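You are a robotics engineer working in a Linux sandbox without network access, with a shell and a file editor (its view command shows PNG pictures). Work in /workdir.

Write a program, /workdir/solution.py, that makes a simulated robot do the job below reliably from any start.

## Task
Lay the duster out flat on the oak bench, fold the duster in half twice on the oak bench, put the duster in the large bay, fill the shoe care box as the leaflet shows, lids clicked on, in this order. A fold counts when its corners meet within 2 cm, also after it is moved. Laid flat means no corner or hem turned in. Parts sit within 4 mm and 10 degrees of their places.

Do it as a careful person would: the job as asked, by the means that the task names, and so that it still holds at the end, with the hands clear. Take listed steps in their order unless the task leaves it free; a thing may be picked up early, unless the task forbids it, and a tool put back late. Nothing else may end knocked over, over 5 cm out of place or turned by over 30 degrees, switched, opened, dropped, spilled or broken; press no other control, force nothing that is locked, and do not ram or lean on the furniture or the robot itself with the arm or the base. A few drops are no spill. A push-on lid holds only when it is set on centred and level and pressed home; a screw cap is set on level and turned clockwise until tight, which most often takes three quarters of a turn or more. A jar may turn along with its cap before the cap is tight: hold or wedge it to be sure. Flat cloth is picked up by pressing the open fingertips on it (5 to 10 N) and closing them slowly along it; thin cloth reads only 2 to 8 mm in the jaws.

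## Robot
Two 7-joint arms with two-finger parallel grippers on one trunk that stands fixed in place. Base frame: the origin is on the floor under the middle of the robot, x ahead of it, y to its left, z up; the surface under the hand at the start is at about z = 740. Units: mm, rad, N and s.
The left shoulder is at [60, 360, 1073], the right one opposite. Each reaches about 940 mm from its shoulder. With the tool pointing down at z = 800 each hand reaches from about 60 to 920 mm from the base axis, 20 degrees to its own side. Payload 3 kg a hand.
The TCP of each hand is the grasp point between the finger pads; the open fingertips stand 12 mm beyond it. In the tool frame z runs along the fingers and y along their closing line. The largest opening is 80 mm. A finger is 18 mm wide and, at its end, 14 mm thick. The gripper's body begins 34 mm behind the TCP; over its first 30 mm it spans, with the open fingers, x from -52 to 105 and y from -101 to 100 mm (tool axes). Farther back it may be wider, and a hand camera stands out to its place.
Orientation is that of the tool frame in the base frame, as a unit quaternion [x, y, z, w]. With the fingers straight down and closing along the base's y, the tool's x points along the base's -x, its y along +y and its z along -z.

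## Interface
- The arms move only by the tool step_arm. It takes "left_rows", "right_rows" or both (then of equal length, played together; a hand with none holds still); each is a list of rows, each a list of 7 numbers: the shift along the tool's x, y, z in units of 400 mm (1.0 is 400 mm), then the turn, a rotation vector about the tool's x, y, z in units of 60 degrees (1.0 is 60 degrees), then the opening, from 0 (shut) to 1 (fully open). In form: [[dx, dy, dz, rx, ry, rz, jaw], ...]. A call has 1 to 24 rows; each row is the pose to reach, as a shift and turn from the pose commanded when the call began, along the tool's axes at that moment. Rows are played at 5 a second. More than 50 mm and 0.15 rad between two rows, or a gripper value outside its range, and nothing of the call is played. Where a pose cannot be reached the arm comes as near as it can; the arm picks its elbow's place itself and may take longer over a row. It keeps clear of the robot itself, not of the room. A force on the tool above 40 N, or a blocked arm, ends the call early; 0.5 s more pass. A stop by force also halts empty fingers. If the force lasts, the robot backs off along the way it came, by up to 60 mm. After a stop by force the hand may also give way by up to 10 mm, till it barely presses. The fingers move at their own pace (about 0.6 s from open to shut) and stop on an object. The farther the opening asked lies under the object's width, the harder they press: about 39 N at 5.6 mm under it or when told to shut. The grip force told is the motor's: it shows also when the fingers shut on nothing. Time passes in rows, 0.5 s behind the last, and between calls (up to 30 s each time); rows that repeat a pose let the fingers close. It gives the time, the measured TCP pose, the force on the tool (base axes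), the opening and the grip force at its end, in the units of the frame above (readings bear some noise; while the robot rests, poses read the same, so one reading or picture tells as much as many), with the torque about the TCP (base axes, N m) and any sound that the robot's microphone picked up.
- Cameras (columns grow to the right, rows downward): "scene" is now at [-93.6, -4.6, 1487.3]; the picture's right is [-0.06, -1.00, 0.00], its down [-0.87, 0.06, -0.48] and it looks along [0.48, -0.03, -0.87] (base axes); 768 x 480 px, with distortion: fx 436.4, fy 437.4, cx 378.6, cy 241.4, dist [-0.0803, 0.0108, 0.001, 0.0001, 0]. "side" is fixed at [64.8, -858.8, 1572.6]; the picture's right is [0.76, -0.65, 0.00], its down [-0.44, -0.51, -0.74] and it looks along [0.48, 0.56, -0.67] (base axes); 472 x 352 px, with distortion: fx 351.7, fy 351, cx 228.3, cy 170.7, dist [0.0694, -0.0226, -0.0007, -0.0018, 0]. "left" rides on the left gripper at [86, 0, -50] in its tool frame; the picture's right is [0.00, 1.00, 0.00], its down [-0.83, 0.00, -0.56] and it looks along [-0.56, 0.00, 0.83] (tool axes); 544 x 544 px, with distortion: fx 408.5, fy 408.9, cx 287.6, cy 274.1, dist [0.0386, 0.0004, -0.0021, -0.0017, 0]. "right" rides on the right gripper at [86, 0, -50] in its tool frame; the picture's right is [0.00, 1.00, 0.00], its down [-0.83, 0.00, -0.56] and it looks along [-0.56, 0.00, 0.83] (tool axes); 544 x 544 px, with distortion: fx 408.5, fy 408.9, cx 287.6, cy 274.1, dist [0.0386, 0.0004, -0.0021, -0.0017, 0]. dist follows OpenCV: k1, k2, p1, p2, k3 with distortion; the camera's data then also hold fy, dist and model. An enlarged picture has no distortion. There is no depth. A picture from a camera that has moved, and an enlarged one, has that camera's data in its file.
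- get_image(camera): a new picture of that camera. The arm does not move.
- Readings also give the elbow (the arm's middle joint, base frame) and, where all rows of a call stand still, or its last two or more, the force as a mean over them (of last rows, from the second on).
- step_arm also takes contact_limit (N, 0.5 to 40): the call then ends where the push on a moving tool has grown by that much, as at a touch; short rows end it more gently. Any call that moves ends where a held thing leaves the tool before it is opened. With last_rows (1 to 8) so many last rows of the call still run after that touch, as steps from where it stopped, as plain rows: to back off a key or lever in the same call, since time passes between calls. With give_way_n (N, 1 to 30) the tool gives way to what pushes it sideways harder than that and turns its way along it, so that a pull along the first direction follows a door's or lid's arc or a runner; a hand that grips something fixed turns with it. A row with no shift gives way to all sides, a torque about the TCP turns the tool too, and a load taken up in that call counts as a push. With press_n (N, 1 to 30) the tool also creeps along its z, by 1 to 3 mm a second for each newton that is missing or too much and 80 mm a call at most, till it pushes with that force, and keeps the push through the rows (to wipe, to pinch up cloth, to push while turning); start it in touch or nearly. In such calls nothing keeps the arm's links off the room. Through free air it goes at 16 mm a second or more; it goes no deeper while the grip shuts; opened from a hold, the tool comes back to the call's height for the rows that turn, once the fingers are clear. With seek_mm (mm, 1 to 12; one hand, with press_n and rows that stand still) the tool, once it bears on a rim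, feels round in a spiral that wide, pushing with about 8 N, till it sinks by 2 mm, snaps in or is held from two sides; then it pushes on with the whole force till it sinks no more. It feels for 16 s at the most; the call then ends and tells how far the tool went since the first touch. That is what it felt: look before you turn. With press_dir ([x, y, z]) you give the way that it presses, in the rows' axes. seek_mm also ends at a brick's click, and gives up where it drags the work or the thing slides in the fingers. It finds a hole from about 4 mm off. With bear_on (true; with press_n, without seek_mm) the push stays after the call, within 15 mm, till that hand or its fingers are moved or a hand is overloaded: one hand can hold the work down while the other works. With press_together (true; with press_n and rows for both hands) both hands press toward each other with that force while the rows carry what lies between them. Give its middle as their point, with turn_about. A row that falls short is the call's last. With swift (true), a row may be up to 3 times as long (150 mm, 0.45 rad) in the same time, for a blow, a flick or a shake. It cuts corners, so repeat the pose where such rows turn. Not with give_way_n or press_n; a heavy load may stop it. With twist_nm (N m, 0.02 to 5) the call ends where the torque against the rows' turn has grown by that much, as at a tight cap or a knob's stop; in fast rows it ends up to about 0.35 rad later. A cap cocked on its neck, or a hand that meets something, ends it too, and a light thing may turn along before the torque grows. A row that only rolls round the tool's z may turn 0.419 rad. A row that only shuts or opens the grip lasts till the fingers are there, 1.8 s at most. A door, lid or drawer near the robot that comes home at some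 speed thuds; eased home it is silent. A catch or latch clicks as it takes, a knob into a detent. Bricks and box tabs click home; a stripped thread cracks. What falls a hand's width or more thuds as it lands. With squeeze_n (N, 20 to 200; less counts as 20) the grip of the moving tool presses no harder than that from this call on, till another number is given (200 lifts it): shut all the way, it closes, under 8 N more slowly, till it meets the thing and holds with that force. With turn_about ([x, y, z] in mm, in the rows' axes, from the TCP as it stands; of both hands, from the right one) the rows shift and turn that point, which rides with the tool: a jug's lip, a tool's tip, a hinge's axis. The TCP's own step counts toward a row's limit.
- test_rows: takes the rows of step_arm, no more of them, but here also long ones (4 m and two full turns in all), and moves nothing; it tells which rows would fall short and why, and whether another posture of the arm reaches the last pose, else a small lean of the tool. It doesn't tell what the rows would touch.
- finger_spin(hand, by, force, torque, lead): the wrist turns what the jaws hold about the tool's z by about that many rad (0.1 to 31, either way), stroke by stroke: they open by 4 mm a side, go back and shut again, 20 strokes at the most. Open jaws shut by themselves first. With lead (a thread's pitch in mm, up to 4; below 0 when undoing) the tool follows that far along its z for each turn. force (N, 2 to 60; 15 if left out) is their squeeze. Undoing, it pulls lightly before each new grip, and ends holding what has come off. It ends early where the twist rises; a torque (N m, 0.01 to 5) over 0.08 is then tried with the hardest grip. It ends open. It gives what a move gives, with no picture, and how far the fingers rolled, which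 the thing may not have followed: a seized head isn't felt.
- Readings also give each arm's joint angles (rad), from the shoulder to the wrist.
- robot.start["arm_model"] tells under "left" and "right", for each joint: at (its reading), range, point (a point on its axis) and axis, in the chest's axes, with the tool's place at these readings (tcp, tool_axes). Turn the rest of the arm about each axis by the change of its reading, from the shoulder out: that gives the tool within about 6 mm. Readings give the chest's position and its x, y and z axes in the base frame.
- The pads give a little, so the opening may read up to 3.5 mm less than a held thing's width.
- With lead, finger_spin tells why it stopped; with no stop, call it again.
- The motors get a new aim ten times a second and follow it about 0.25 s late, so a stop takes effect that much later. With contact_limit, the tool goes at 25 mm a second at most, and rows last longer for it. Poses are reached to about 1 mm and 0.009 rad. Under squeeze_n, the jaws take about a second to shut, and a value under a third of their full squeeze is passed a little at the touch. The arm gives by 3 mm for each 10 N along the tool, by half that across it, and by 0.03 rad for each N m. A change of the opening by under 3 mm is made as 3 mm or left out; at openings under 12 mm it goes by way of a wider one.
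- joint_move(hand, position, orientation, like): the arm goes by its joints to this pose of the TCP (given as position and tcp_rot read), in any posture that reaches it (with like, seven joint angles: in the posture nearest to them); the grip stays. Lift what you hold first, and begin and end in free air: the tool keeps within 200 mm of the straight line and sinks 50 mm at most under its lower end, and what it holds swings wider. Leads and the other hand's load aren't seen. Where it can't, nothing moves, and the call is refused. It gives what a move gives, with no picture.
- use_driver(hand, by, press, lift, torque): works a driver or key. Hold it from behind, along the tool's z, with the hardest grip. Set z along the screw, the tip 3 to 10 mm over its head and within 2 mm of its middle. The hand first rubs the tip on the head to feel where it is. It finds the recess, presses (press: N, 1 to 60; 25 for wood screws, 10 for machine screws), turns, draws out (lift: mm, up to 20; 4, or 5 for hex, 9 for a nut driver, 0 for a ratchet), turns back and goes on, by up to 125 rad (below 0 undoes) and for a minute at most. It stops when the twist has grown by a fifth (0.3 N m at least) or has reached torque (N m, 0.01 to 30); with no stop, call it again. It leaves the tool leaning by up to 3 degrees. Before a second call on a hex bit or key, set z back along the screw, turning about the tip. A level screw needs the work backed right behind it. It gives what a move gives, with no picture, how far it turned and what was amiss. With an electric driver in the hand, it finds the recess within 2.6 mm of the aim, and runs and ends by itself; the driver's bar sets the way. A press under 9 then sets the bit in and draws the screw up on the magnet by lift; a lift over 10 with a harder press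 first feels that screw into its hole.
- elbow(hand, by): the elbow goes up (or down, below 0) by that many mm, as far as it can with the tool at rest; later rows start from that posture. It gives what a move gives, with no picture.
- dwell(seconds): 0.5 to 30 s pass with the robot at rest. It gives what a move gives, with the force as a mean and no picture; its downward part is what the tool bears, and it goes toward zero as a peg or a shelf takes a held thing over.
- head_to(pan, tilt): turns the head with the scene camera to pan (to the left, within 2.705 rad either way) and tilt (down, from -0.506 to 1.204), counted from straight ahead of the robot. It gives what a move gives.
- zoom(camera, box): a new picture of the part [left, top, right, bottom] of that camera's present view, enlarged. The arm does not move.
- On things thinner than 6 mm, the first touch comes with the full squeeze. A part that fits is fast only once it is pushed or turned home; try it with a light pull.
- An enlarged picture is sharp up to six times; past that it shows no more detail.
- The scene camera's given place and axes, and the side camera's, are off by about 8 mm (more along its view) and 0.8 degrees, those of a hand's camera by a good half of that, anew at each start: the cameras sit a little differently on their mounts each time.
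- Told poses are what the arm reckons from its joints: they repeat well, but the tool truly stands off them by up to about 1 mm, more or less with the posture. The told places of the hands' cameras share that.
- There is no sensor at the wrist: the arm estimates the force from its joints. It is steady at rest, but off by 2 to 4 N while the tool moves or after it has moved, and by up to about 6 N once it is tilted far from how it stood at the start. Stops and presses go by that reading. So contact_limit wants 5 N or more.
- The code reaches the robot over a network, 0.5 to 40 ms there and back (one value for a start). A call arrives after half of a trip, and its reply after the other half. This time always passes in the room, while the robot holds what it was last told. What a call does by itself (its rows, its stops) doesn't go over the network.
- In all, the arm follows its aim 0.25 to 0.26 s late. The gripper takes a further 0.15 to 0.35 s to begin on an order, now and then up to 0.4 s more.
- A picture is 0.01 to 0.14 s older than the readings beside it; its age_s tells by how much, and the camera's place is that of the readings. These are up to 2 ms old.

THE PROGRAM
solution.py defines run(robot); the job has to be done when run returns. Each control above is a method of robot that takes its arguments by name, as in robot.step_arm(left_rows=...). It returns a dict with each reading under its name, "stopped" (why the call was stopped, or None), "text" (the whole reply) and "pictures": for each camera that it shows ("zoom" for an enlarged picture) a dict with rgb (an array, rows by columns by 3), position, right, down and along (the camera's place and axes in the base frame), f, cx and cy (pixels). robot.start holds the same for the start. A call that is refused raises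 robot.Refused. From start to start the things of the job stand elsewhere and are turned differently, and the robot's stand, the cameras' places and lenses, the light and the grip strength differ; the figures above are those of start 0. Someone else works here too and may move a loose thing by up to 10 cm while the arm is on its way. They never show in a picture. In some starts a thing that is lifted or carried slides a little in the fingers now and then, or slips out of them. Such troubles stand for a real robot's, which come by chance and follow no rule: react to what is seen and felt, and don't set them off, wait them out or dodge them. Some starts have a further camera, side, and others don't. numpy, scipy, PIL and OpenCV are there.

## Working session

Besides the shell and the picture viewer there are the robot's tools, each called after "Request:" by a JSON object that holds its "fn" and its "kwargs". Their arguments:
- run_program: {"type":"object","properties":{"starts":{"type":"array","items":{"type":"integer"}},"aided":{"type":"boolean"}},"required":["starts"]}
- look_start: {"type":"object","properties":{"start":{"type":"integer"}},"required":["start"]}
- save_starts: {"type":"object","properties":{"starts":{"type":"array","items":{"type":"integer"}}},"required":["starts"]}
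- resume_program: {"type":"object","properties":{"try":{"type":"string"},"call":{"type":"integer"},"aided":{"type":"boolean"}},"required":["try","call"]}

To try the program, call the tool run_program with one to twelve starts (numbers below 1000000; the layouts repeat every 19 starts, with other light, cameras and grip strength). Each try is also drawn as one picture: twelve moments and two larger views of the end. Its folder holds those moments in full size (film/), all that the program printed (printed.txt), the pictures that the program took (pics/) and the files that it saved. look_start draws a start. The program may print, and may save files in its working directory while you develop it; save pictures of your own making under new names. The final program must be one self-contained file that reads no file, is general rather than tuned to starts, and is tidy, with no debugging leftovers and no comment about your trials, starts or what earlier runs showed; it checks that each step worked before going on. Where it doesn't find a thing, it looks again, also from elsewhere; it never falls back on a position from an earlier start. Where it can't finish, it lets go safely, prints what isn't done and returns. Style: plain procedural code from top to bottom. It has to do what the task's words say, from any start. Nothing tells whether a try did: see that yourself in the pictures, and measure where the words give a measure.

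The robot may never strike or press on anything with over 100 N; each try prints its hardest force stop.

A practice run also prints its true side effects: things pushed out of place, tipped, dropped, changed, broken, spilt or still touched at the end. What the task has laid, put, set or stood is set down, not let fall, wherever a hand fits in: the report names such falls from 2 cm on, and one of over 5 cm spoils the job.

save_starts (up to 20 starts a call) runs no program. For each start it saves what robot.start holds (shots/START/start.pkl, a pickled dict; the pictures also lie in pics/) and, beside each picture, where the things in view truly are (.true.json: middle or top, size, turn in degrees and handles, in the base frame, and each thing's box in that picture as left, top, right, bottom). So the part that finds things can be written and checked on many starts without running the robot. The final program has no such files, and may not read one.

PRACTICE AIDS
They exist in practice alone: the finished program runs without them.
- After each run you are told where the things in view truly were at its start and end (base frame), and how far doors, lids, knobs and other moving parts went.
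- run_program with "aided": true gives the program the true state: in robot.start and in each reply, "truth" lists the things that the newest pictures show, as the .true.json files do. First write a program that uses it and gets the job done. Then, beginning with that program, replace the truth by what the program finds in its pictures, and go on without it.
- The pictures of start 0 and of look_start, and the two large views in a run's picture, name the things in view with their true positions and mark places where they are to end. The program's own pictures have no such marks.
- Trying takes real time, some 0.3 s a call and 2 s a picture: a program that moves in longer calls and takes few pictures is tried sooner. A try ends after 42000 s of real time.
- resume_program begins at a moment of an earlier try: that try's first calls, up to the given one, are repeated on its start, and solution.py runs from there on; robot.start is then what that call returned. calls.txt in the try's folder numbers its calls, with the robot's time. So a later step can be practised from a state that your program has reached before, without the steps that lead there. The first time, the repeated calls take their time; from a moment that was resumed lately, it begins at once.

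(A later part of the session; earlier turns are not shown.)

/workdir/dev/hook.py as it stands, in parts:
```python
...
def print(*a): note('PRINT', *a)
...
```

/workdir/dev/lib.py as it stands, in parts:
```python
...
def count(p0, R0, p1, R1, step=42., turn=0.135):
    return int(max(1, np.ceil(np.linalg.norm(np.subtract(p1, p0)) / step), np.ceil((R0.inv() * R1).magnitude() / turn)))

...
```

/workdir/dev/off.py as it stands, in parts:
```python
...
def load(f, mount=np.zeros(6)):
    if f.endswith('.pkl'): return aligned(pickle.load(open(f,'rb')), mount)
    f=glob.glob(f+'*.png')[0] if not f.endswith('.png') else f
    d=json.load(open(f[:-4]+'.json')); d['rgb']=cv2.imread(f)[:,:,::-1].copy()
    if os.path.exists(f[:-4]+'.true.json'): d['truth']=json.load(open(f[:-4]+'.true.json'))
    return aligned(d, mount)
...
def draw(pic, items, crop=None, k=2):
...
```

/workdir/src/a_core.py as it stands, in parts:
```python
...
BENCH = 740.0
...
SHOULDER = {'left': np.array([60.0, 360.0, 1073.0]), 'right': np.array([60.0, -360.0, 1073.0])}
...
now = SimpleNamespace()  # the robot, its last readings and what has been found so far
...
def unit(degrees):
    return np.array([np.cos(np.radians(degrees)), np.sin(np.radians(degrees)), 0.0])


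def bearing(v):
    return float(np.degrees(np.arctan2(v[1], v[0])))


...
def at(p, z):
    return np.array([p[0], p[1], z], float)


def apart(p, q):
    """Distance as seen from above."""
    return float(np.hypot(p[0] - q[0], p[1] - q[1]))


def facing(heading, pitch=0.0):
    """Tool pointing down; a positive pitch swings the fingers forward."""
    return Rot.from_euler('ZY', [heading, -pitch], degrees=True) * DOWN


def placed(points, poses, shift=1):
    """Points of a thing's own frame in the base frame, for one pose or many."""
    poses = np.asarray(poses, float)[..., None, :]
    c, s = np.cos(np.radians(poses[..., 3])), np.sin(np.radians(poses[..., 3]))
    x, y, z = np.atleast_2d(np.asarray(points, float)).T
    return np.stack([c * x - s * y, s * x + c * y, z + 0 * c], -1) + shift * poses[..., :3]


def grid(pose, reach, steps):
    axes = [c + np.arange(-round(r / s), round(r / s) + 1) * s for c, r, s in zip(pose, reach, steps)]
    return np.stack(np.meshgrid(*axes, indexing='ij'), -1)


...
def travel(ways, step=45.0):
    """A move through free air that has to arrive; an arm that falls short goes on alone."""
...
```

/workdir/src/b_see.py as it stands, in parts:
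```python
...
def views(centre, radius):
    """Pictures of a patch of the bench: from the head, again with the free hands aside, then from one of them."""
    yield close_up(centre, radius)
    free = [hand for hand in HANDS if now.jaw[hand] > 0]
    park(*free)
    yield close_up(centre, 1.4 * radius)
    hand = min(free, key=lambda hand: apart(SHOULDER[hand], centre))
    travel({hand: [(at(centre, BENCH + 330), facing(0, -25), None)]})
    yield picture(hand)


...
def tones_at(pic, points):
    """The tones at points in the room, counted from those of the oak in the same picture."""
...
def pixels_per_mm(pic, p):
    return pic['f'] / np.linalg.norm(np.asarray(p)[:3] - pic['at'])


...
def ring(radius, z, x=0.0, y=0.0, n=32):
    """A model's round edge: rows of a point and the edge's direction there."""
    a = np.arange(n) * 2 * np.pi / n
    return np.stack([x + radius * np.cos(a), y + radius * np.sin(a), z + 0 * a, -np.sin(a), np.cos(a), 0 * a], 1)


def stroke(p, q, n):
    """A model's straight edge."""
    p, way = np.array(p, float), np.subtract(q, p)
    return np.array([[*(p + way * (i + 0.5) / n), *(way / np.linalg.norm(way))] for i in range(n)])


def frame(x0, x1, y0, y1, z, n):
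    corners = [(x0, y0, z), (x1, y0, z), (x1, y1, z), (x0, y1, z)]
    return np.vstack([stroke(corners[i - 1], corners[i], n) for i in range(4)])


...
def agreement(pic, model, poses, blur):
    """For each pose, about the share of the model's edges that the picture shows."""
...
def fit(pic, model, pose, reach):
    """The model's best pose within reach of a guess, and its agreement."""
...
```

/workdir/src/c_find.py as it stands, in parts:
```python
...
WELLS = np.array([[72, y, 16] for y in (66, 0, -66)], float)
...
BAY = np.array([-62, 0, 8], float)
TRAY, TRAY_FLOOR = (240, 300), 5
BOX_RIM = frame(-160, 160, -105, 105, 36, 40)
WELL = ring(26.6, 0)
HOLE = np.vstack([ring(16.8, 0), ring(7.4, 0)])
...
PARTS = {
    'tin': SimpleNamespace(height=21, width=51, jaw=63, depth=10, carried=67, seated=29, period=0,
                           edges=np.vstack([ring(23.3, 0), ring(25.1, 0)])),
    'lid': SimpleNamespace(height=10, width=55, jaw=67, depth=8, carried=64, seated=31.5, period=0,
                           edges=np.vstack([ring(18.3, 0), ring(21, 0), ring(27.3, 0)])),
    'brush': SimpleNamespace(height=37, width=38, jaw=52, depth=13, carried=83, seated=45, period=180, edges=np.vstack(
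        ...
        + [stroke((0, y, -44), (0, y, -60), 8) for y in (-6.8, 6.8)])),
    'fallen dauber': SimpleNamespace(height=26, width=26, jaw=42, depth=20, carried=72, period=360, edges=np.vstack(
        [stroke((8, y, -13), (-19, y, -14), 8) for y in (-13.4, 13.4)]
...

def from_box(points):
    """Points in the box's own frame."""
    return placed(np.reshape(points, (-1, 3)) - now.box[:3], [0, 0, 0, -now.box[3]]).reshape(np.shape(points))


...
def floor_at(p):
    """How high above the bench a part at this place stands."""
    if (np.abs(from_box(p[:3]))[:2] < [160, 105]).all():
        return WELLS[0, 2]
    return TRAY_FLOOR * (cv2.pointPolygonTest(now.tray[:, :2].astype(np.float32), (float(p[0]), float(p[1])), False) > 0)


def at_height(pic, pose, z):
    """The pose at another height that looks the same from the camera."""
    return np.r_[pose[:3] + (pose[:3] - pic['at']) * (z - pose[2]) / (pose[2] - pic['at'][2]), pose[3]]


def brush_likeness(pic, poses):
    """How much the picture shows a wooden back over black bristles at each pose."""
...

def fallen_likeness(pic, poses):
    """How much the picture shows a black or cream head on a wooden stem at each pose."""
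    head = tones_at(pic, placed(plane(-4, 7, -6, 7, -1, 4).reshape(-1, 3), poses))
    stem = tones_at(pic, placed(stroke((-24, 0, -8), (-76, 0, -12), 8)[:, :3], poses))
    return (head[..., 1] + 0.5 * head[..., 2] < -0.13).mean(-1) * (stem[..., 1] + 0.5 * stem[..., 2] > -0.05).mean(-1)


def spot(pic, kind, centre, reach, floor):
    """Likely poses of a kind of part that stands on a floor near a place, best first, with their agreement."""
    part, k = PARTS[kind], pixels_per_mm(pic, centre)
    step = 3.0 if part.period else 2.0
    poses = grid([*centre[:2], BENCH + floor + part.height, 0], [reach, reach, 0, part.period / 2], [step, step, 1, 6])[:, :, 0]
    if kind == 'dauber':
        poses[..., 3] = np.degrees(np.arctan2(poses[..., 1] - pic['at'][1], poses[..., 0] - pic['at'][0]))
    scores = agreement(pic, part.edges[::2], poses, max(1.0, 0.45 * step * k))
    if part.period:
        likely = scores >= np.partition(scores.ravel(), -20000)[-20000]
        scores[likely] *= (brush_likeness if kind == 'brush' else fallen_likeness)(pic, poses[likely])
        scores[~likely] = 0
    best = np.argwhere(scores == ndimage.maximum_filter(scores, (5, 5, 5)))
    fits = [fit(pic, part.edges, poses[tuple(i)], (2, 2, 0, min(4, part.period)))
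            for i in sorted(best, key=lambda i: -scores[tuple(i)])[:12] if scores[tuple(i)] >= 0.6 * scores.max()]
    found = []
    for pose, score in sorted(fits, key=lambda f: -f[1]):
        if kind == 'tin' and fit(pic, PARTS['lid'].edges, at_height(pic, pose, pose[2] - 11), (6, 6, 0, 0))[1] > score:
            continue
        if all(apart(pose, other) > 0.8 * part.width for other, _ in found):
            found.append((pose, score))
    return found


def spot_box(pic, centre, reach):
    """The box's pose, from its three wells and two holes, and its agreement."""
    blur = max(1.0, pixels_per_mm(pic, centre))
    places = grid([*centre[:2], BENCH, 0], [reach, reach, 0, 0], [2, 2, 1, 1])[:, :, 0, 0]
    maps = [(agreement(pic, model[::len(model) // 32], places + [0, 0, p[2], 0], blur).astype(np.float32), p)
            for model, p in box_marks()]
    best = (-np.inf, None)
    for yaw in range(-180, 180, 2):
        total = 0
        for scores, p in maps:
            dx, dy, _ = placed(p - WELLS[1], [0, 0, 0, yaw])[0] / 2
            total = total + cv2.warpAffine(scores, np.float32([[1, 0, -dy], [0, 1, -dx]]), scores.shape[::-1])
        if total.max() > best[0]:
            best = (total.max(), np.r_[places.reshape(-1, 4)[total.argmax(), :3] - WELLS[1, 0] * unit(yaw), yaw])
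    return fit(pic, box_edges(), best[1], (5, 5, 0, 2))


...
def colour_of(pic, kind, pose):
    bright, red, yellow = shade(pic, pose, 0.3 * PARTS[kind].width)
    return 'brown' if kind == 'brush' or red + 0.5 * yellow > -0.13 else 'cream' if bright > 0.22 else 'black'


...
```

View /workdir/tmp/m.png

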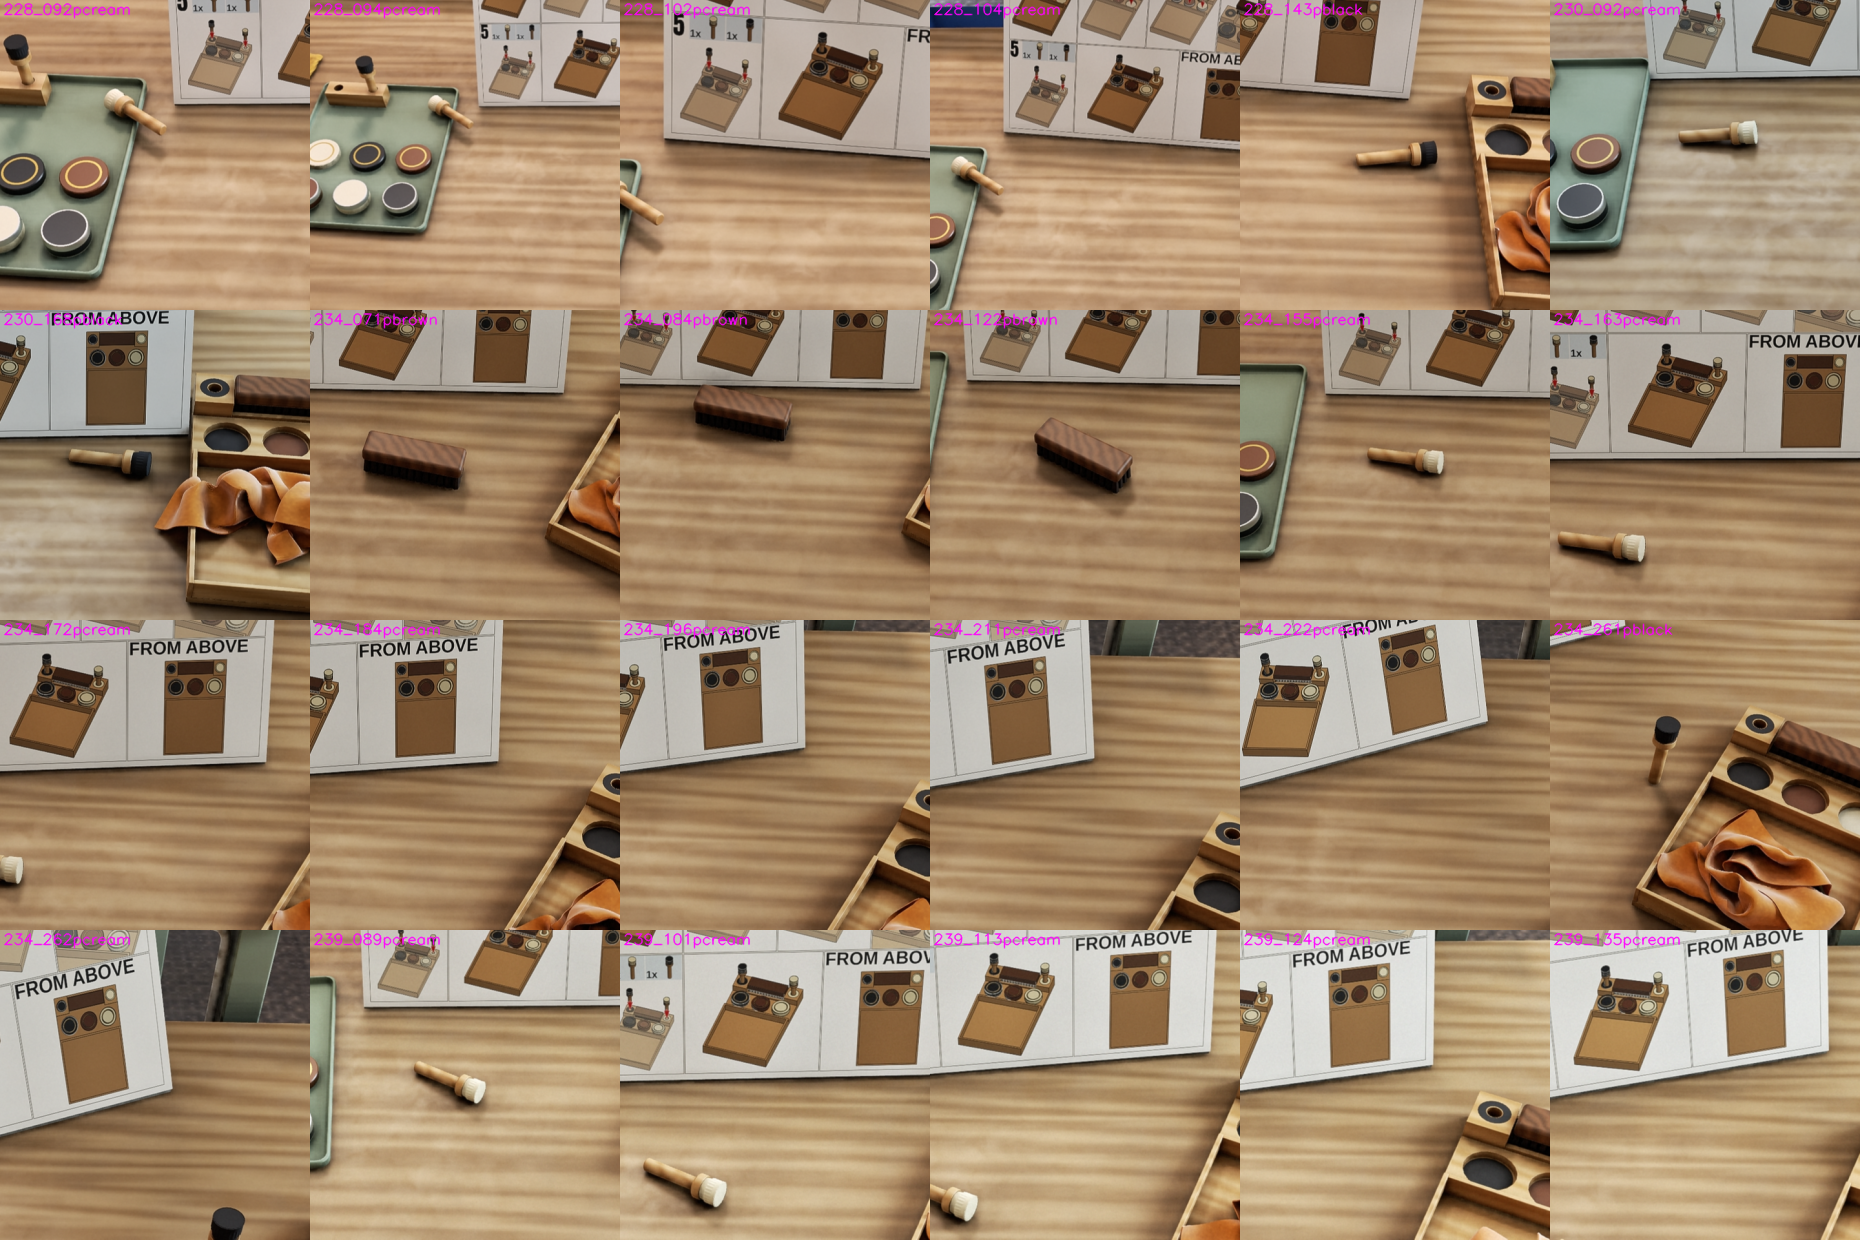

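```bash
cd /workdir && sed -n 100,103p runs/054_start239/log.txt | cut -c1-200; sed -n 107,110p runs/054_start239/log.txt | cut -c1-200; echo; sed -n 44,53p runs/054_start243/log.txt | cut -c1-220; ls runs/054_start239/my_1[89]*q.pkl runs/054_start239/my_20*q.pkl; python3 - <<'E'
exec(open('/workdir/dev/off.py').read())
ims=[]
for f in ['runs/054_start239/my_186p.pkl']+sorted(glob.glob('runs/054_start239/my_1[89]*q.pkl'))[:2]+sorted(glob.glob('runs/054_start230/my_*q.pkl'))[:1]+sorted(glob.glob('runs/054_start240/my_09*q.pkl'))[:2]:
    p=load(f); g=p.get('guess', np.array([622.2,-347.4,782.0,-114.8]))
    ims.append(cv2.resize(draw(p,[(PARTS['fallen dauber'].edges,g)],crop=260),(400,400),interpolation=cv2.INTER_AREA)); print(f,p.get('kind'))
cv2.imwrite('tmp/m.png',np.vstack([np.hstack(ims[:3]),np.hstack((ims[3:]+ims[:3])[:3])]))
E
```

```text
187|277 grip right [fallen dauber,black] [65.2,0,0] 11.7
190|287 seen fallen dauber 10 0 score 0.45 moved [2.7,-5.9,0.00,5.2] true-est [12.1,38.3,-3.0] tilt 90
192|288 seen fallen dauber 4 0 score 0.33 moved [-1.6,-2.4,0.00,-0.19] true-est [13.7,40.7,-3.0] tilt 90
199|296 doubt [fallen dauber,black] 0.00 [-3.0,-0.16,-0.27]
201|296 grip right [fallen dauber,black] [62.4,0,0] 14.1
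204|306 seen fallen dauber 10 0 score 0.42 moved [10.5,-10.5,0.00,6.7] true-est [14.2,38.8,-3.0] tilt 90
206|307 seen fallen dauber 4 0 score 0.34 moved [0.50,-2.0,0.00,1.1] true-est [13.7,40.8,-3.0] tilt 90
213|314 doubt [fallen dauber,black] 0.00 [-3.0,-0.16,-0.27]

104|152 search [dauber,cream] [685.9,167.5,830.0,24.3] [[0.46,fallen dauber,[718.1,147.7,766.0,-95.9]]] [true-est [5.9,38.3,5.0] tilt 85]
104|152 grip right [fallen dauber,cream] [84.1,0,0] 14.2
105|160   TEXT right hand out of reach, approached as far as the arm can: row 14 (row 14: the arm is stretched; short by 35.0 mm and 0.087 rad)
105|160   miss right [-12.8,-30.7,8.5] 0.09
106|160   TEXT right hand out of reach, approached as far as the arm can: row 1 (row 1: the arm is stretched; short by 34.0 mm and 0.087 rad)
106|160   miss right [-12.8,-30.7,7.5] 0.09
107|161 untwisted right [0.53,1.2,0.36,0.52,-0.33,1.5,-0.68]
108|162   TEXT right hand out of reach, approached as far as the arm can: row 1 (row 1: the arm is stretched; short by 34.0 mm and 0.087 rad)
108|162   miss right [-12.7,-30.4,7.4] 0.09
108|162 PRINT Stopped the right hand does not get where it should
runs/054_start239/my_190q.pkl
runs/054_start239/my_192q.pkl
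runs/054_start239/my_204q.pkl
runs/054_start239/my_206q.pkl
runs/054_start239/my_186p.pkl None
runs/054_start239/my_190q.pkl fallen dauber
runs/054_start239/my_192q.pkl fallen dauber
runs/054_start230/my_095q.pkl fallen dauber
runs/054_start240/my_093q.pkl fallen dauber
runs/054_start240/my_095q.pkl fallen dauber
```

View /workdir/tmp/m.png

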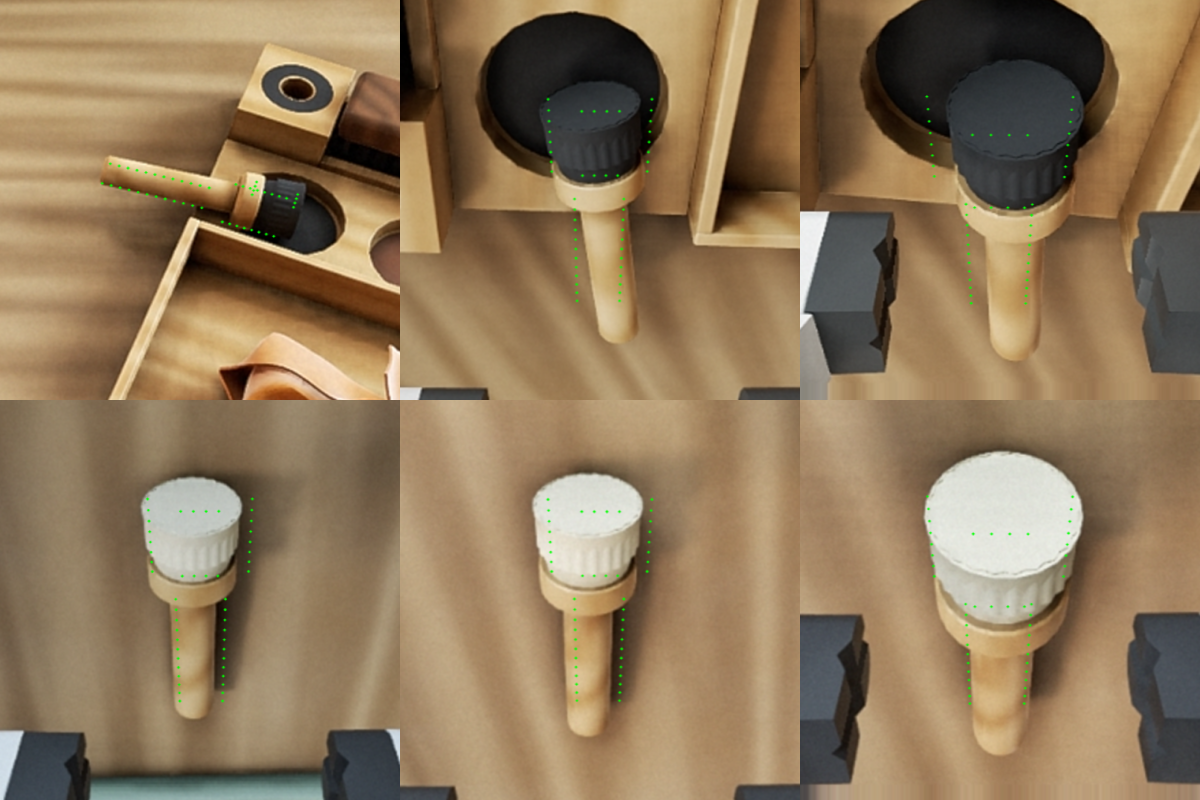

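```bash
cd /workdir && grep -h "AIM\|lowered\|sought" runs/054_start*/log.txt | grep -A3 "AIM brush" | cut -c1-120 | head -30; echo; grep -h "AIM" runs/052_start*/log.txt | cut -d' ' -f2- | sort | cut -c1-70 | awk '{printf "%s; ", $0} END {print ""}' | sed 's/AIM //g; s/ side / s/g; s/tilt /t/g' | cut -c1-2500
```

```text
68|104 AIM brush [0.09,-0.73,0.80] tilt 0 side 0.00
70|107 lowered [0.84,-0.14,26.2] [1.6,1.3,0.30]
73|112 lowered [-0.26,0.47,0.90] [1.8,0.20,0.80]
68|107 AIM brush [2.5,1.0,0.70] tilt 0 side 0.00
70|110 lowered [-0.26,-0.91,27.4] [0.10,0.70,-1.9]
73|115 lowered [-0.08,-0.29,0.80] [1.5,1.1,-1.1]
133|208 AIM dauber [1.6,1.3,0.40] tilt 0 side 0.00
--
96|135 AIM brush [-0.09,2.1,0.62] tilt 0 side 0.00
98|139 lowered [-0.06,0.19,11.5] [0.30,0.10,0.40]
101|142 lowered [0.54,-0.54,6.2] [-0.40,-1.6,-0.60]
104|144 lowered [0.04,0.03,8.8] [0.20,0.60,0.20]
--
134|180 AIM brush [-0.64,3.0,0.10] tilt 0 side 0.00
136|184 lowered [-0.26,0.03,-0.10] [-1.1,0.30,4.8]
274|377 AIM dauber [-0.18,1.0,0.40] tilt 0 side 0.00
276|381 lowered [0.17,-0.60,-0.50] [0.30,-1.3,3.4]
68|102 AIM brush [-0.75,-1.1,0.40] tilt 0 side 0.00
70|107 lowered [0.44,-0.35,0.10] [-0.90,0.00,4.7]
69|110 AIM brush [2.1,-0.73,-0.40] tilt 0 side 0.00
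71|115 lowered [0.03,-0.30,-0.00] [-1.8,0.80,3.5]
130|205 AIM dauber [2.3,0.99,-0.10] tilt 0 side 0.00
132|209 lowered [0.00,-0.40,-0.10] [-0.80,-0.30,3.2]
--
83|125 AIM brush [-0.48,-1.00,-0.60] tilt 0 side 0.00
85|129 lowered [0.48,-0.27,0.20] [-0.90,-1.4,4.9]
155|224 AIM dauber [1.5,-1.00,0.30] tilt 0 side 0.00
157|227 lowered [-0.20,0.31,26.9] [-1.0,-0.30,-2.0]
```

```bash
cd /workdir && cp src/e_parts.py dev/e_parts_054.py.txt && python3 - <<'E'
def edit(f, pairs):
    s=open(f).read()
    for a,b in pairs:
        assert s.count(a)==1,(f,a,s.count(a))
        s=s.replace(a,b)
    open(f,'w').write(s)
edit('src/b_see.py',[('''    travel({hand: [(at(centre, BENCH + 330), facing(0, -25), None)]})
''','''    way, back = bearing(centre[:3] - SHOULDER[hand]), np.clip(apart(centre, SHOULDER[hand]) - 620, 0, 210)
    travel({hand: [(at(centre[:3] - back * unit(way), BENCH + 330), facing(way, back / 7 - 25), None)]})
''')])
edit('src/c_find.py',[
('''BOX_RIM = frame(-160, 160, -105, 105, 36, 40)
''','''BOX_RIM = np.vstack([frame(-160, 160, -105, 105, 36, 40), frame(31, 114, -105, 105, 36, 40)])
'''),
('''    if (np.abs(from_box(p[:3]))[:2] < [160, 105]).all():
        return WELLS[0, 2]
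''','''    x, y, _ = from_box(p[:3])
    if abs(x) < 160 and abs(y) < 105:
        return WELLS[0, 2] if x > 31 else BAY[2] + 4
'''),
("'fallen dauber': SimpleNamespace(height=26, width=26, jaw=42, depth=20,","'fallen dauber': SimpleNamespace(height=26, width=26, jaw=38, depth=19,"),
('''    if part.period:
        likely =''','''    if now.leaflet is not None:
        foot = (at_height(pic, poses, BENCH)[..., :3] - now.leaflet)
        scores[(foot[..., 0] > 5 + 1.1 * part.height * (kind == 'dauber')) & (np.abs(foot[..., 1]) < 250)] = 0
    if part.period:
        likely ='''),
('''    return np.r_[pose[:3] + (pose[:3] - pic['at']) * (z - pose[2]) / (pose[2] - pic['at'][2]), pose[3]]
''','''    p = pose[..., :3]
    return np.concatenate([p + (p - pic['at']) * (z - p[..., 2:]) / (p[..., 2:] - pic['at'][2]), pose[..., 3:]], -1)
'''),
])
E
cat > tmp/tf2.py <<'E'
exec(open('/workdir/dev/off.py').read())
def raw(f): return pickle.load(open(f,'rb'))
for f in sorted(glob.glob('runs/054_start*/my_*p.pkl')):
    p=raw(f); k=int(f[-8:-5]); st=sorted(glob.glob(os.path.dirname(f)+'/state_*.pkl'))[0]
    vars(now).update(pickle.load(open(st,'rb')))
    if p['colour']=='brown': continue
    t=[x for x in p['truth'] if x['name']=='polish dauber']; t=[x for x in t if apart(x['centre'],p['last'])<130]
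    if not t or ('239' in f and k>205): continue
    t0=time.time(); found=[(round(s,2),kind[0],pose[:2].round().tolist(),round(pose[3]),colour_of(p,kind,pose)) for kind in ('dauber','fallen dauber') for pose,s in spot(p,kind,p['last'],150,floor_at(p['last'])) if s>0.3]
    print(f[14:17],k,p['colour'],'leaf',now.leaflet[0].round(),'TRUE',[(np.round(x['centre']).tolist(),x['tilt']) for x in t],found[:4],round(time.time()-t0,1))
E
python3 tmp/tf2.py | sed 's/\.0//g; s/np.float64//g' | cut -c1-260
```

```text
228 92 cream leaf 682 TRUE [([645, 188, 761], 93)] [(0.51, 'f', [658, 132], 93, 'black'), (0.45, 'f', [658, 106], 92, 'black'), (0.38, 'f', [670, 288], -94, 'black'), (0.36, 'f', [683, 222], 53, 'black')] 5.6
228 94 cream leaf 682 TRUE [([645, 188, 761], 93)] [(0.52, 'f', [659, 133], 91, 'black'), (0.49, 'f', [659, -8], 99, 'black'), (0.47, 'f', [658, 96], 90, 'black'), (0.4, 'f', [683, 222], 52, 'black')] 5.2
228 143 black leaf 682 TRUE [([608, -220, 751], 85)] [(0.59, 'f', [599, -256], -90, 'black'), (0.58, 'f', [597, -343], 87, 'brown'), (0.4, 'f', [616, -352], 82, 'black')] 5.7
230 92 cream leaf 782 TRUE [([672, 155, 751], 85)] [(0.54, 'f', [755, 236], 92, 'black'), (0.54, 'f', [500, 276], -88, 'black'), (0.53, 'f', [501, 251], -88, 'black'), (0.51, 'f', [668, 117], -91, 'cream')] 5
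230 168 black leaf 782 TRUE [([732, -77, 751], 85)] [(0.31, 'd', [726, -172], -13, 'brown'), (0.55, 'f', [710, -108], -106, 'black'), (0.47, 'f', [731, -210], 83, 'black'), (0.41, 'f', [751, -194], -103, 'black')] 5.2
234 155 cream leaf 682 TRUE [([567, 89, 751], 85)] [(0.52, 'f', [658, 181], 92, 'black'), (0.52, 'f', [663, -50], -95, 'black'), (0.51, 'f', [659, 108], -98, 'black'), (0.5, 'f', [658, 64], -98, 'black')] 5.6
234 261 black leaf 682 TRUE [([630, -220, 785], 0)] [(0.72, 'd', [629, -220], -17, 'black'), (0.46, 'f', [688, -344], 61, 'brown'), (0.41, 'f', [603, -309], 59, 'brown'), (0.39, 'f', [709, -343], 56, 'black')] 5.4
239 89 cream leaf 684 TRUE [([551, -9, 751], 85)] [(0.52, 'f', [659, 87], 91, 'black'), (0.51, 'f', [659, -39], 94, 'black'), (0.5, 'f', [659, -66], 94, 'black'), (0.49, 'f', [661, -133], 99, 'black')] 4.8
239 186 black leaf 684 TRUE [([637, -315, 763], 90)] [(0.48, 'f', [622, -347], -115, 'black'), (0.45, 'f', [598, -358], -120, 'black'), (0.4, 'f', [533, -443], -118, 'cream'), (0.37, 'f', [543, -463], -110, 'cream')] 4
239 200 black leaf 684 TRUE [([637, -315, 763], 90)] [(0.55, 'f', [673, -361], 66, 'brown'), (0.55, 'f', [612, -343], -118, 'black'), (0.45, 'f', [597, -358], -121, 'black'), (0.4, 'f', [529, -454], -115, 'cream')] 4.6
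240 90 cream leaf 690 TRUE [([558, -110, 751], 85)] [(0.56, 'f', [550, -142], -100, 'cream')] 3.8
240 165 black leaf 690 TRUE [([610, -395, 785], 1)] [(0.62, 'd', [595, -385], -30, 'black'), (0.57, 'f', [649, -354], -93, 'black'), (0.52, 'f', [650, -326], -97, 'black'), (0.46, 'f', [522, -533], -113, 'cream')] 4.3
240 177 black leaf 690 TRUE [([610, -395, 785], 1)] [(0.67, 'd', [612, -395], -30, 'black'), (0.47, 'f', [578, -439], 70, 'black'), (0.43, 'f', [669, -434], 67, 'black'), (0.42, 'f', [607, -426], 64, 'black')] 4
243 104 cream leaf 844 TRUE [([724, 186, 751], 85)] [(0.52, 'f', [553, 301], -101, 'black'), (0.48, 'f', [815, 118], 101, 'black'), (0.46, 'f', [815, 91], 92, 'black'), (0.46, 'f', [718, 148], -96, 'cream')] 5
243 143 black leaf 844 TRUE [([684, -102, 785], 0)] [(0.7, 'd', [685, -104], -8, 'black'), (0.53, 'f', [754, -114], -8, 'black'), (0.34, 'f', [745, -244], 101, 'black')] 5.2
```

```bash
cd /workdir && python3 - <<'E'
s=open('src/c_find.py').read()
a=s.index('def fallen_likeness'); b=s.index('def spot(')
s=s[:a]+'''def head_likeness(pic, poses):
    """How much the picture shows a black or cream patch of the size of a dauber's head at each pose."""
    shares = []
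    for points in (np.vstack([ring(3, -13, n=4), ring(7, -13, n=8)]), ring(28, -13, n=16)):
        bright, red, yellow = np.moveaxis(tones_at(pic, placed(points[:, :3], poses)), -1, 0)
        shares.append(np.array([bright < -1.1, (bright > 0.1) & (red + 0.5 * yellow < -0.08)]).mean(-1))
    return (shares[0] * (1 - shares[1])).max(0)


'''+s[b:]
a=s.index("    if now.leaflet is not None:\n        foot"); b=s.index("    best = np.argwhere(scores ==")
s=s[:a]+'''    if now.leaflet is not None:
        behind = poses[..., :3] - now.leaflet
        scores[(behind[..., 0] > -15) & (np.abs(behind[..., 1]) < 230)] = 0
    if kind == 'brush':
        likely = scores >= np.partition(scores.ravel(), -20000)[-20000]
        scores[likely] *= brush_likeness(pic, poses[likely])
        scores[~likely] = 0
    if kind == 'fallen dauber':
        scores *= np.maximum(head_likeness(pic, poses[:, :, :1]) - 0.4, 0)
'''+s[b:]
s=s.replace("if scores[tuple(i)] >= 0.6 * scores.max()]","if scores[tuple(i)] > 0.6 * scores.max()]")
s=s.replace("""    p = pose[..., :3]
    return np.concatenate([p + (p - pic['at']) * (z - p[..., 2:]) / (p[..., 2:] - pic['at'][2]), pose[..., 3:]], -1)
""","""    return np.r_[pose[:3] + (pose[:3] - pic['at']) * (z - pose[2]) / (pose[2] - pic['at'][2]), pose[3]]
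""")
open('src/c_find.py','w').write(s)
E
sed -i 's/round(pose\[3\]),colour_of(p,kind,pose))/round(pose[3]),colour_of(p,kind,pose),round(float(head_likeness(p,pose)),2))/' tmp/tf2.py; python3 tmp/tf2.py | sed 's/\.0\b//g; s/np.float64//g' | cut -c1-260
```

```text
228 92 cream leaf 682 TRUE [([645, 188, 761], 93)] [(0.38, 'f', [683, 222], 53, 'black', 1), (0.31, 'f', [510, 278], 114, 'black', 0.94)] 5
228 94 cream leaf 682 TRUE [([645, 188, 761], 93)] [(0.4, 'f', [683, 222], 52, 'black', 0.94), (0.31, 'f', [538, 56], 89, 'brown', 0.68)] 5
228 143 black leaf 682 TRUE [([608, -220, 751], 85)] [(0.59, 'f', [599, -256], -90, 'black', 0.86), (0.54, 'f', [590, -348], 93, 'brown', 0.73), (0.41, 'f', [652, -359], 99, 'brown', 0.56)] 4.9
230 92 cream leaf 782 TRUE [([672, 155, 751], 85)] [(0.52, 'f', [676, 119], -89, 'brown', 0.83), (0.43, 'f', [657, 146], -97, 'brown', 0.7), (0.37, 'f', [656, 171], 85, 'brown', 0.78)] 4.8
230 168 black leaf 782 TRUE [([732, -77, 751], 85)] [(0.31, 'd', [726, -172], -13, 'brown', 0.31), (0.57, 'f', [819, -236], 81, 'brown', 0.75), (0.55, 'f', [710, -108], -106, 'black', 0.81), (0.52, 'f', [727, -199], 90, 'brown', 0.81)] 5.3
234 155 cream leaf 682 TRUE [([567, 89, 751], 85)] [(0.5, 'f', [564, 52], -101, 'cream', 0.92)] 5.8
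234 261 black leaf 682 TRUE [([630, -220, 785], 0)] [(0.72, 'd', [629, -220], -17, 'black', 0.67), (0.51, 'f', [675, -374], 56, 'brown', 0.75), (0.45, 'f', [608, -292], 68, 'brown', 0.81), (0.41, 'f', [594, -314], 67, 'brown', 0.69)] 4.7
239 89 cream leaf 684 TRUE [([551, -9, 751], 85)] [(0.34, 'f', [535, -41], -113, 'cream', 1)] 4.3
239 186 black leaf 684 TRUE [([637, -315, 763], 90)] [(0.5, 'f', [512, -465], -127, 'brown', 0.94), (0.46, 'f', [583, -308], 63, 'brown', 0.81), (0.39, 'f', [545, -463], -109, 'black', 0.94)] 4.3
239 200 black leaf 684 TRUE [([637, -315, 763], 90)] [(0.54, 'f', [512, -465], -126, 'brown', 0.94), (0.47, 'f', [582, -307], 64, 'brown', 0.94), (0.38, 'f', [544, -463], -110, 'black', 1)] 4.5
240 90 cream leaf 690 TRUE [([558, -110, 751], 85)] [(0.41, 'f', [543, -112], -106, 'brown', 0.7), (0.4, 'f', [558, -143], -92, 'cream', 0.92)] 4.9
240 165 black leaf 690 TRUE [([610, -395, 785], 1)] [(0.62, 'd', [595, -385], -30, 'black', 0.62), (0.57, 'f', [497, -562], -125, 'brown', 0.88), (0.57, 'f', [597, -567], -120, 'brown', 0.75), (0.56, 'f', [639, -475], 71, 'brown', 0.81)] 5.3
240 177 black leaf 690 TRUE [([610, -395, 785], 1)] [(0.67, 'd', [612, -395], -30, 'black', 0.62), (0.57, 'f', [654, -485], 71, 'brown', 0.81), (0.5, 'f', [578, -424], 75, 'brown', 0.68), (0.49, 'f', [673, -431], -31, 'black', 0.92)] 6.2
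243 104 cream leaf 844 TRUE [([724, 186, 751], 85)] [(0.56, 'f', [550, 285], -105, 'black', 0.51), (0.54, 'f', [714, 219], 81, 'brown', 0.62), (0.47, 'f', [727, 148], -93, 'brown', 1), (0.45, 'f', [705, 158], -102, 'brown', 0.55)] 5.6
243 143 black leaf 844 TRUE [([684, -102, 785], 0)] [(0.7, 'd', [685, -104], -8, 'black', 0.67), (0.53, 'f', [807, -276], 69, 'brown', 0.62), (0.53, 'f', [754, -114], -8, 'black', 0.92), (0.52, 'f', [818, -211], -100, 'brown', 0.73)] 4.7
```

```bash
cd /workdir && python3 - <<'E'
s=open('src/c_find.py').read()
a=s.index("    'fallen dauber': SimpleNamespace("); b=s.index("def from_box")
s=s[:a]+'''    'fallen dauber': SimpleNamespace(height=26, width=26, jaw=38, depth=19, carried=72, period=360),
}


def edges_of(kind, pic, pose):
    """A part's edge model; that of a fallen dauber depends on the side from which it is seen."""
    if kind != 'fallen dauber':
        return PARTS[kind].edges
    axis = np.array([0.997, 0, 0.075])
    across = np.cross(axis, placed(pic['at'] - pose[:3], [0, 0, 0, -pose[3]])[0])
    across /= np.linalg.norm(across)
    toward = np.cross(across, axis)
    sides = [stroke(a * axis + r * across, b * axis + r * across, n)
             for a, b, radius, n in ((8, -18, 13, 8), (-24, -77, 7, 10)) for r in (radius, -radius)]
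    rims = [[*(x * axis + r * (np.cos(a) * across + np.sin(a) * toward)), *(np.cos(a) * toward - np.sin(a) * across)]
            for x, r in ((10, 13.2), (-10, 12.5), (-80, 7)) for a in np.linspace(0.6, 2.54, 6)]
    return np.vstack(sides + [rims]) - [0, 0, 13, 0, 0, 0]


'''+s[b:]
a=s.index('def head_likeness'); b=s.index('def spot_box')
s=s[:a]+'''def head_likeness(pic, poses, colour):
    """How much the picture shows a black or cream patch of the size of a fallen dauber's head at each pose."""
    shares = []
    for points in (np.vstack([ring(3, -13, n=4), ring(8, -13, n=12)]), ring(28, -13, n=16)):
        bright, red, yellow = np.moveaxis(tones_at(pic, placed(points[:, :3], poses)), -1, 0)
        shares.append(((bright < -0.9 if colour == 'black' else bright > -0.05) & (red + 0.5 * yellow < -0.1)).mean(-1))
    return shares[0] * (1 - shares[1])


def before_leaflet(poses):
    if now.leaflet is None:
        return True
    return (poses[..., 0] < now.leaflet[0] + 5) | (np.abs(poses[..., 1] - now.leaflet[1]) > 230)


def spot_fallen(pic, colour, centre, reach, floor):
    """Likely poses of a fallen dauber near a place, with their agreement."""
    poses = grid([*centre[:2], BENCH + floor + 26, 0], [reach, reach, 0, 0], [3, 3, 1, 1])[:, :, 0, 0]
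    heads = ndimage.uniform_filter(head_likeness(pic, poses, colour) * before_leaflet(poses), 3)
    peaks = (heads == ndimage.maximum_filter(heads, 9)) & (heads > 0.45)
    found = []
    for head in poses[peaks][np.argsort(-heads[peaks])[:6]]:
        fits = [fit(pic, edges_of('fallen dauber', pic, pose), pose, (5, 5, 0, 7))
                for pose in head + np.outer(np.arange(-180, 180, 15), [0, 0, 0, 1])]
        found.append(max(fits, key=lambda one: one[1]))
    return found


def spot(pic, kind, centre, reach, floor):
    """Likely poses of a kind of part that stands on a floor near a place, best first, with their agreement."""
    part, k = PARTS[kind], pixels_per_mm(pic, centre)
    step = 3.0 if part.period else 2.0
    poses = grid([*centre[:2], BENCH + floor + part.height, 0], [reach, reach, 0, part.period / 2], [step, step, 1, 6])[:, :, 0]
    if kind == 'dauber':
        poses[..., 3] = np.degrees(np.arctan2(poses[..., 1] - pic['at'][1], poses[..., 0] - pic['at'][0]))
    scores = agreement(pic, part.edges[::2], poses, max(1.0, 0.45 * step * k)) * before_leaflet(poses)
    if kind == 'brush':
        likely = scores >= np.partition(scores.ravel(), -20000)[-20000]
        scores[likely] *= brush_likeness(pic, poses[likely])
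        scores[~likely] = 0
    best = np.argwhere(scores == ndimage.maximum_filter(scores, (5, 5, 5)))
    fits = [fit(pic, part.edges, poses[tuple(i)], (2, 2, 0, min(4, part.period)))
            for i in sorted(best, key=lambda i: -scores[tuple(i)])[:12] if scores[tuple(i)] > 0.6 * scores.max()]
    found = []
    for pose, score in sorted(fits, key=lambda f: -f[1]):
        if kind == 'tin' and fit(pic, PARTS['lid'].edges, at_height(pic, pose, pose[2] - 11), (6, 6, 0, 0))[1] > score:
            continue
        if all(apart(pose, other) > 0.8 * part.width for other, _ in found):
            found.append((pose, score))
    return found


'''+s[b:]
open('src/c_find.py','w').write(s)
E
cat > tmp/tf2.py <<'E'
exec(open('/workdir/dev/off.py').read())
def raw(f): return pickle.load(open(f,'rb'))
for f in sorted(glob.glob('runs/054_start*/my_*p.pkl')):
    p=raw(f); k=int(f[-8:-5]); st=sorted(glob.glob(os.path.dirname(f)+'/state_*.pkl'))[0]
    vars(now).update(pickle.load(open(st,'rb')))
    if p['colour']=='brown': continue
    t=[x for x in p['truth'] if x['name']=='polish dauber']; t=[x for x in t if apart(x['centre'],p['last'])<130]
    if not t or ('239' in f and k>205): continue
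    t0=time.time(); found=sorted([(round(s,2),pose[:2].round().tolist(),round(pose[3]),round(float(head_likeness(p,pose,p['colour'])),2)) for pose,s in spot_fallen(p,p['colour'],p['last'],150,floor_at(p['last']))])[::-1]
    print(f[14:17],k,p['colour'],'TRUE',[(np.round(x['centre']).tolist(),x['tilt']) for x in t],found[:3],round(time.time()-t0,1))
for f in sorted(glob.glob('runs/054_start*/my_*q.pkl')):
    p=raw(f)
    if p['kind'][0]!='f': continue
    t=[x for x in p['truth'] if x['name']=='polish dauber' and apart(x['centre'],p['guess'])<55]
    pose,s=fit(p,edges_of(p['kind'],p,p['guess']),p['guess'],(10,10,0,6))
    if t: print(f[14:17],f[-8:-5],round(s,2),(placed(np.array(t[0]['centre'])-pose[:3],[0,0,0,-pose[3]])[0]).round(1),end='; ')
    else: print('F%.2f'%s,end=' ')
E
python3 tmp/tf2.py | sed 's/\.0\b//g; s/np.float64//g' | cut -c1-1500
```

```text
228 92 cream TRUE [([645, 188, 761], 93)] [(0.38, [679, 220], 53, 0.47), (0.29, [689, 128], 97, 0.69), (0.28, [689, -5], -94, 0.69)] 6.6
228 94 cream TRUE [([645, 188, 761], 93)] [(0.36, [680, 220], 53, 0.47), (0.3, [598, 202], -7, 0.56), (0.27, [689, 136], 83, 0.6)] 6.6
228 143 black TRUE [([608, -220, 751], 85)] [(0.6, [611, -257], -87, 0.81), (0.28, [634, -345], 37, 0.71)] 2.6
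230 92 cream TRUE [([672, 155, 751], 85)] [(0.54, [673, 117], -88, 0.62), (0.37, [787, 162], -98, 0.44), (0.32, [787, 70], 95, 0.56)] 4.1
230 168 black TRUE [([732, -77, 751], 85)] [(0.54, [722, -113], -105, 1), (0.34, [754, -216], 84, 0.82), (0.34, [754, -216], 84, 0.82)] 1.9
234 155 cream TRUE [([567, 89, 751], 85)] [(0.58, [560, 53], -102, 0.75), (0.38, [688, 111], -98, 0.47), (0.29, [688, 179], 98, 0.64)] 5.9
234 261 black TRUE [([630, -220, 785], 0)] [(0.39, [705, -243], -17, 0.88), (0.3, [620, -333], 59, 0.81)] 1.8
239 89 cream TRUE [([551, -9, 751], 85)] [(0.53, [533, -38], -122, 0.81), (0.29, [683, 81], 93, 0.69), (0.29, [680, 20], -97, 0.56)] 5.8
239 186 black TRUE [([637, -315, 763], 90)] [(0.26, [611, -360], 83, 0.76)] 1.1
239 200 black TRUE [([637, -315, 763], 90)] [(0.3, [612, -360], 83, 0.77)] 1
240 90 cream TRUE [([558, -110, 751], 85)] [(0.48, [555, -144], -97, 0.69), (0.31, [700, -152], -102, 0.56), (0.27, [696, -128], 92, 0.69)] 3.4
240 165 black TRUE [([610, -395, 785], 1)] [(0.29, [593, -439], 63, 0.88)] 0.9
240 177 black TRUE [([610, -395, 785], 1)] [(0.24, [611, -442], 63, 0.62)] 1
243 104 cream TRUE [([724, 186, 751], 85)] [(0.46, [725, 150], -92, 0.69), (0.29, [723, 316], -34, 0.56), (0.27, [837, 152], 88, 0.75)] 5.1
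243 143 black TRUE [([684, -102, 785], 0)] [(0.48, [804, -275], 69, 0.44), (0.45, [762, -114], -8, 0.69), (0.28, [750, -244], 77, 1)] 4.2
F0.16 230 095 0.56 [-36.3   0.6 -15. ]; 230 097 0.49 [-34.1   0.4 -15. ]; 230 110 0.66 [-37.1  -0.5 -15. ]; 230 112 0.69 [-37.   -0.3 -15. ]; F0.19 F0.21 F0.24 F0.26 F0.35 F0.22 F0.19 F0.21 F0.34 F0.26 F0.21 F0.11 239 190 0.46 [-40.6  -1.7 -19. ]; 239 192 0.33 [-31.7  -0.7 -19. ]; 239 204 0.42 [-41.6  -1.2 -19. ]; 239 206 0.36 [-43.9  -1.2 -19. ]; 239 218 0.43 [-42.4  -1.2 -19. ]; 239 220 0.36 [-44.   -1.3 -19. ]; 239 232 0.43 [-41.5  -1.4 -19. ]; 239 234 0.33 [-45.   -1.3 -19. ]; 239 246 0.44 [-33.1  -1.1 -19. ]; 239 248 0.3 [-46.7  -0.4 -19. ]; 239 260 0.44 [-41.4  -1.2 -19. ]; 239 262 0.35 [-45.   -1.2 -19. ]; 239 274 0.45 [-42.4  -1.2 -19. ]; 239 276 0.36 [-35.4  -1.2 -19. ]; 239 288 0.43 [-42.7  -1.  -19. ]; 239 290 0.33 [-47.  -1. -19.]; 239 302 0.4 [-32.2  -1.6 -19. ]; 239 304 0.35 [-45.2  -1.3 -19. ]; 239 316 0.42 [-41.8  -1.1 -19. ]; 239 318 0.33 [-46.7  -1.3 -19. ]; 240 093 0.6 [-34.5  -1.7 -15. ]; 240 095 0.49 [-33.9  -1.2 -15. ]; 240 107 0.51 [-35.8   1.3 -15. ]; 240 109 0.63 [-35.9   1.5 -15. ]; F0.34 
```

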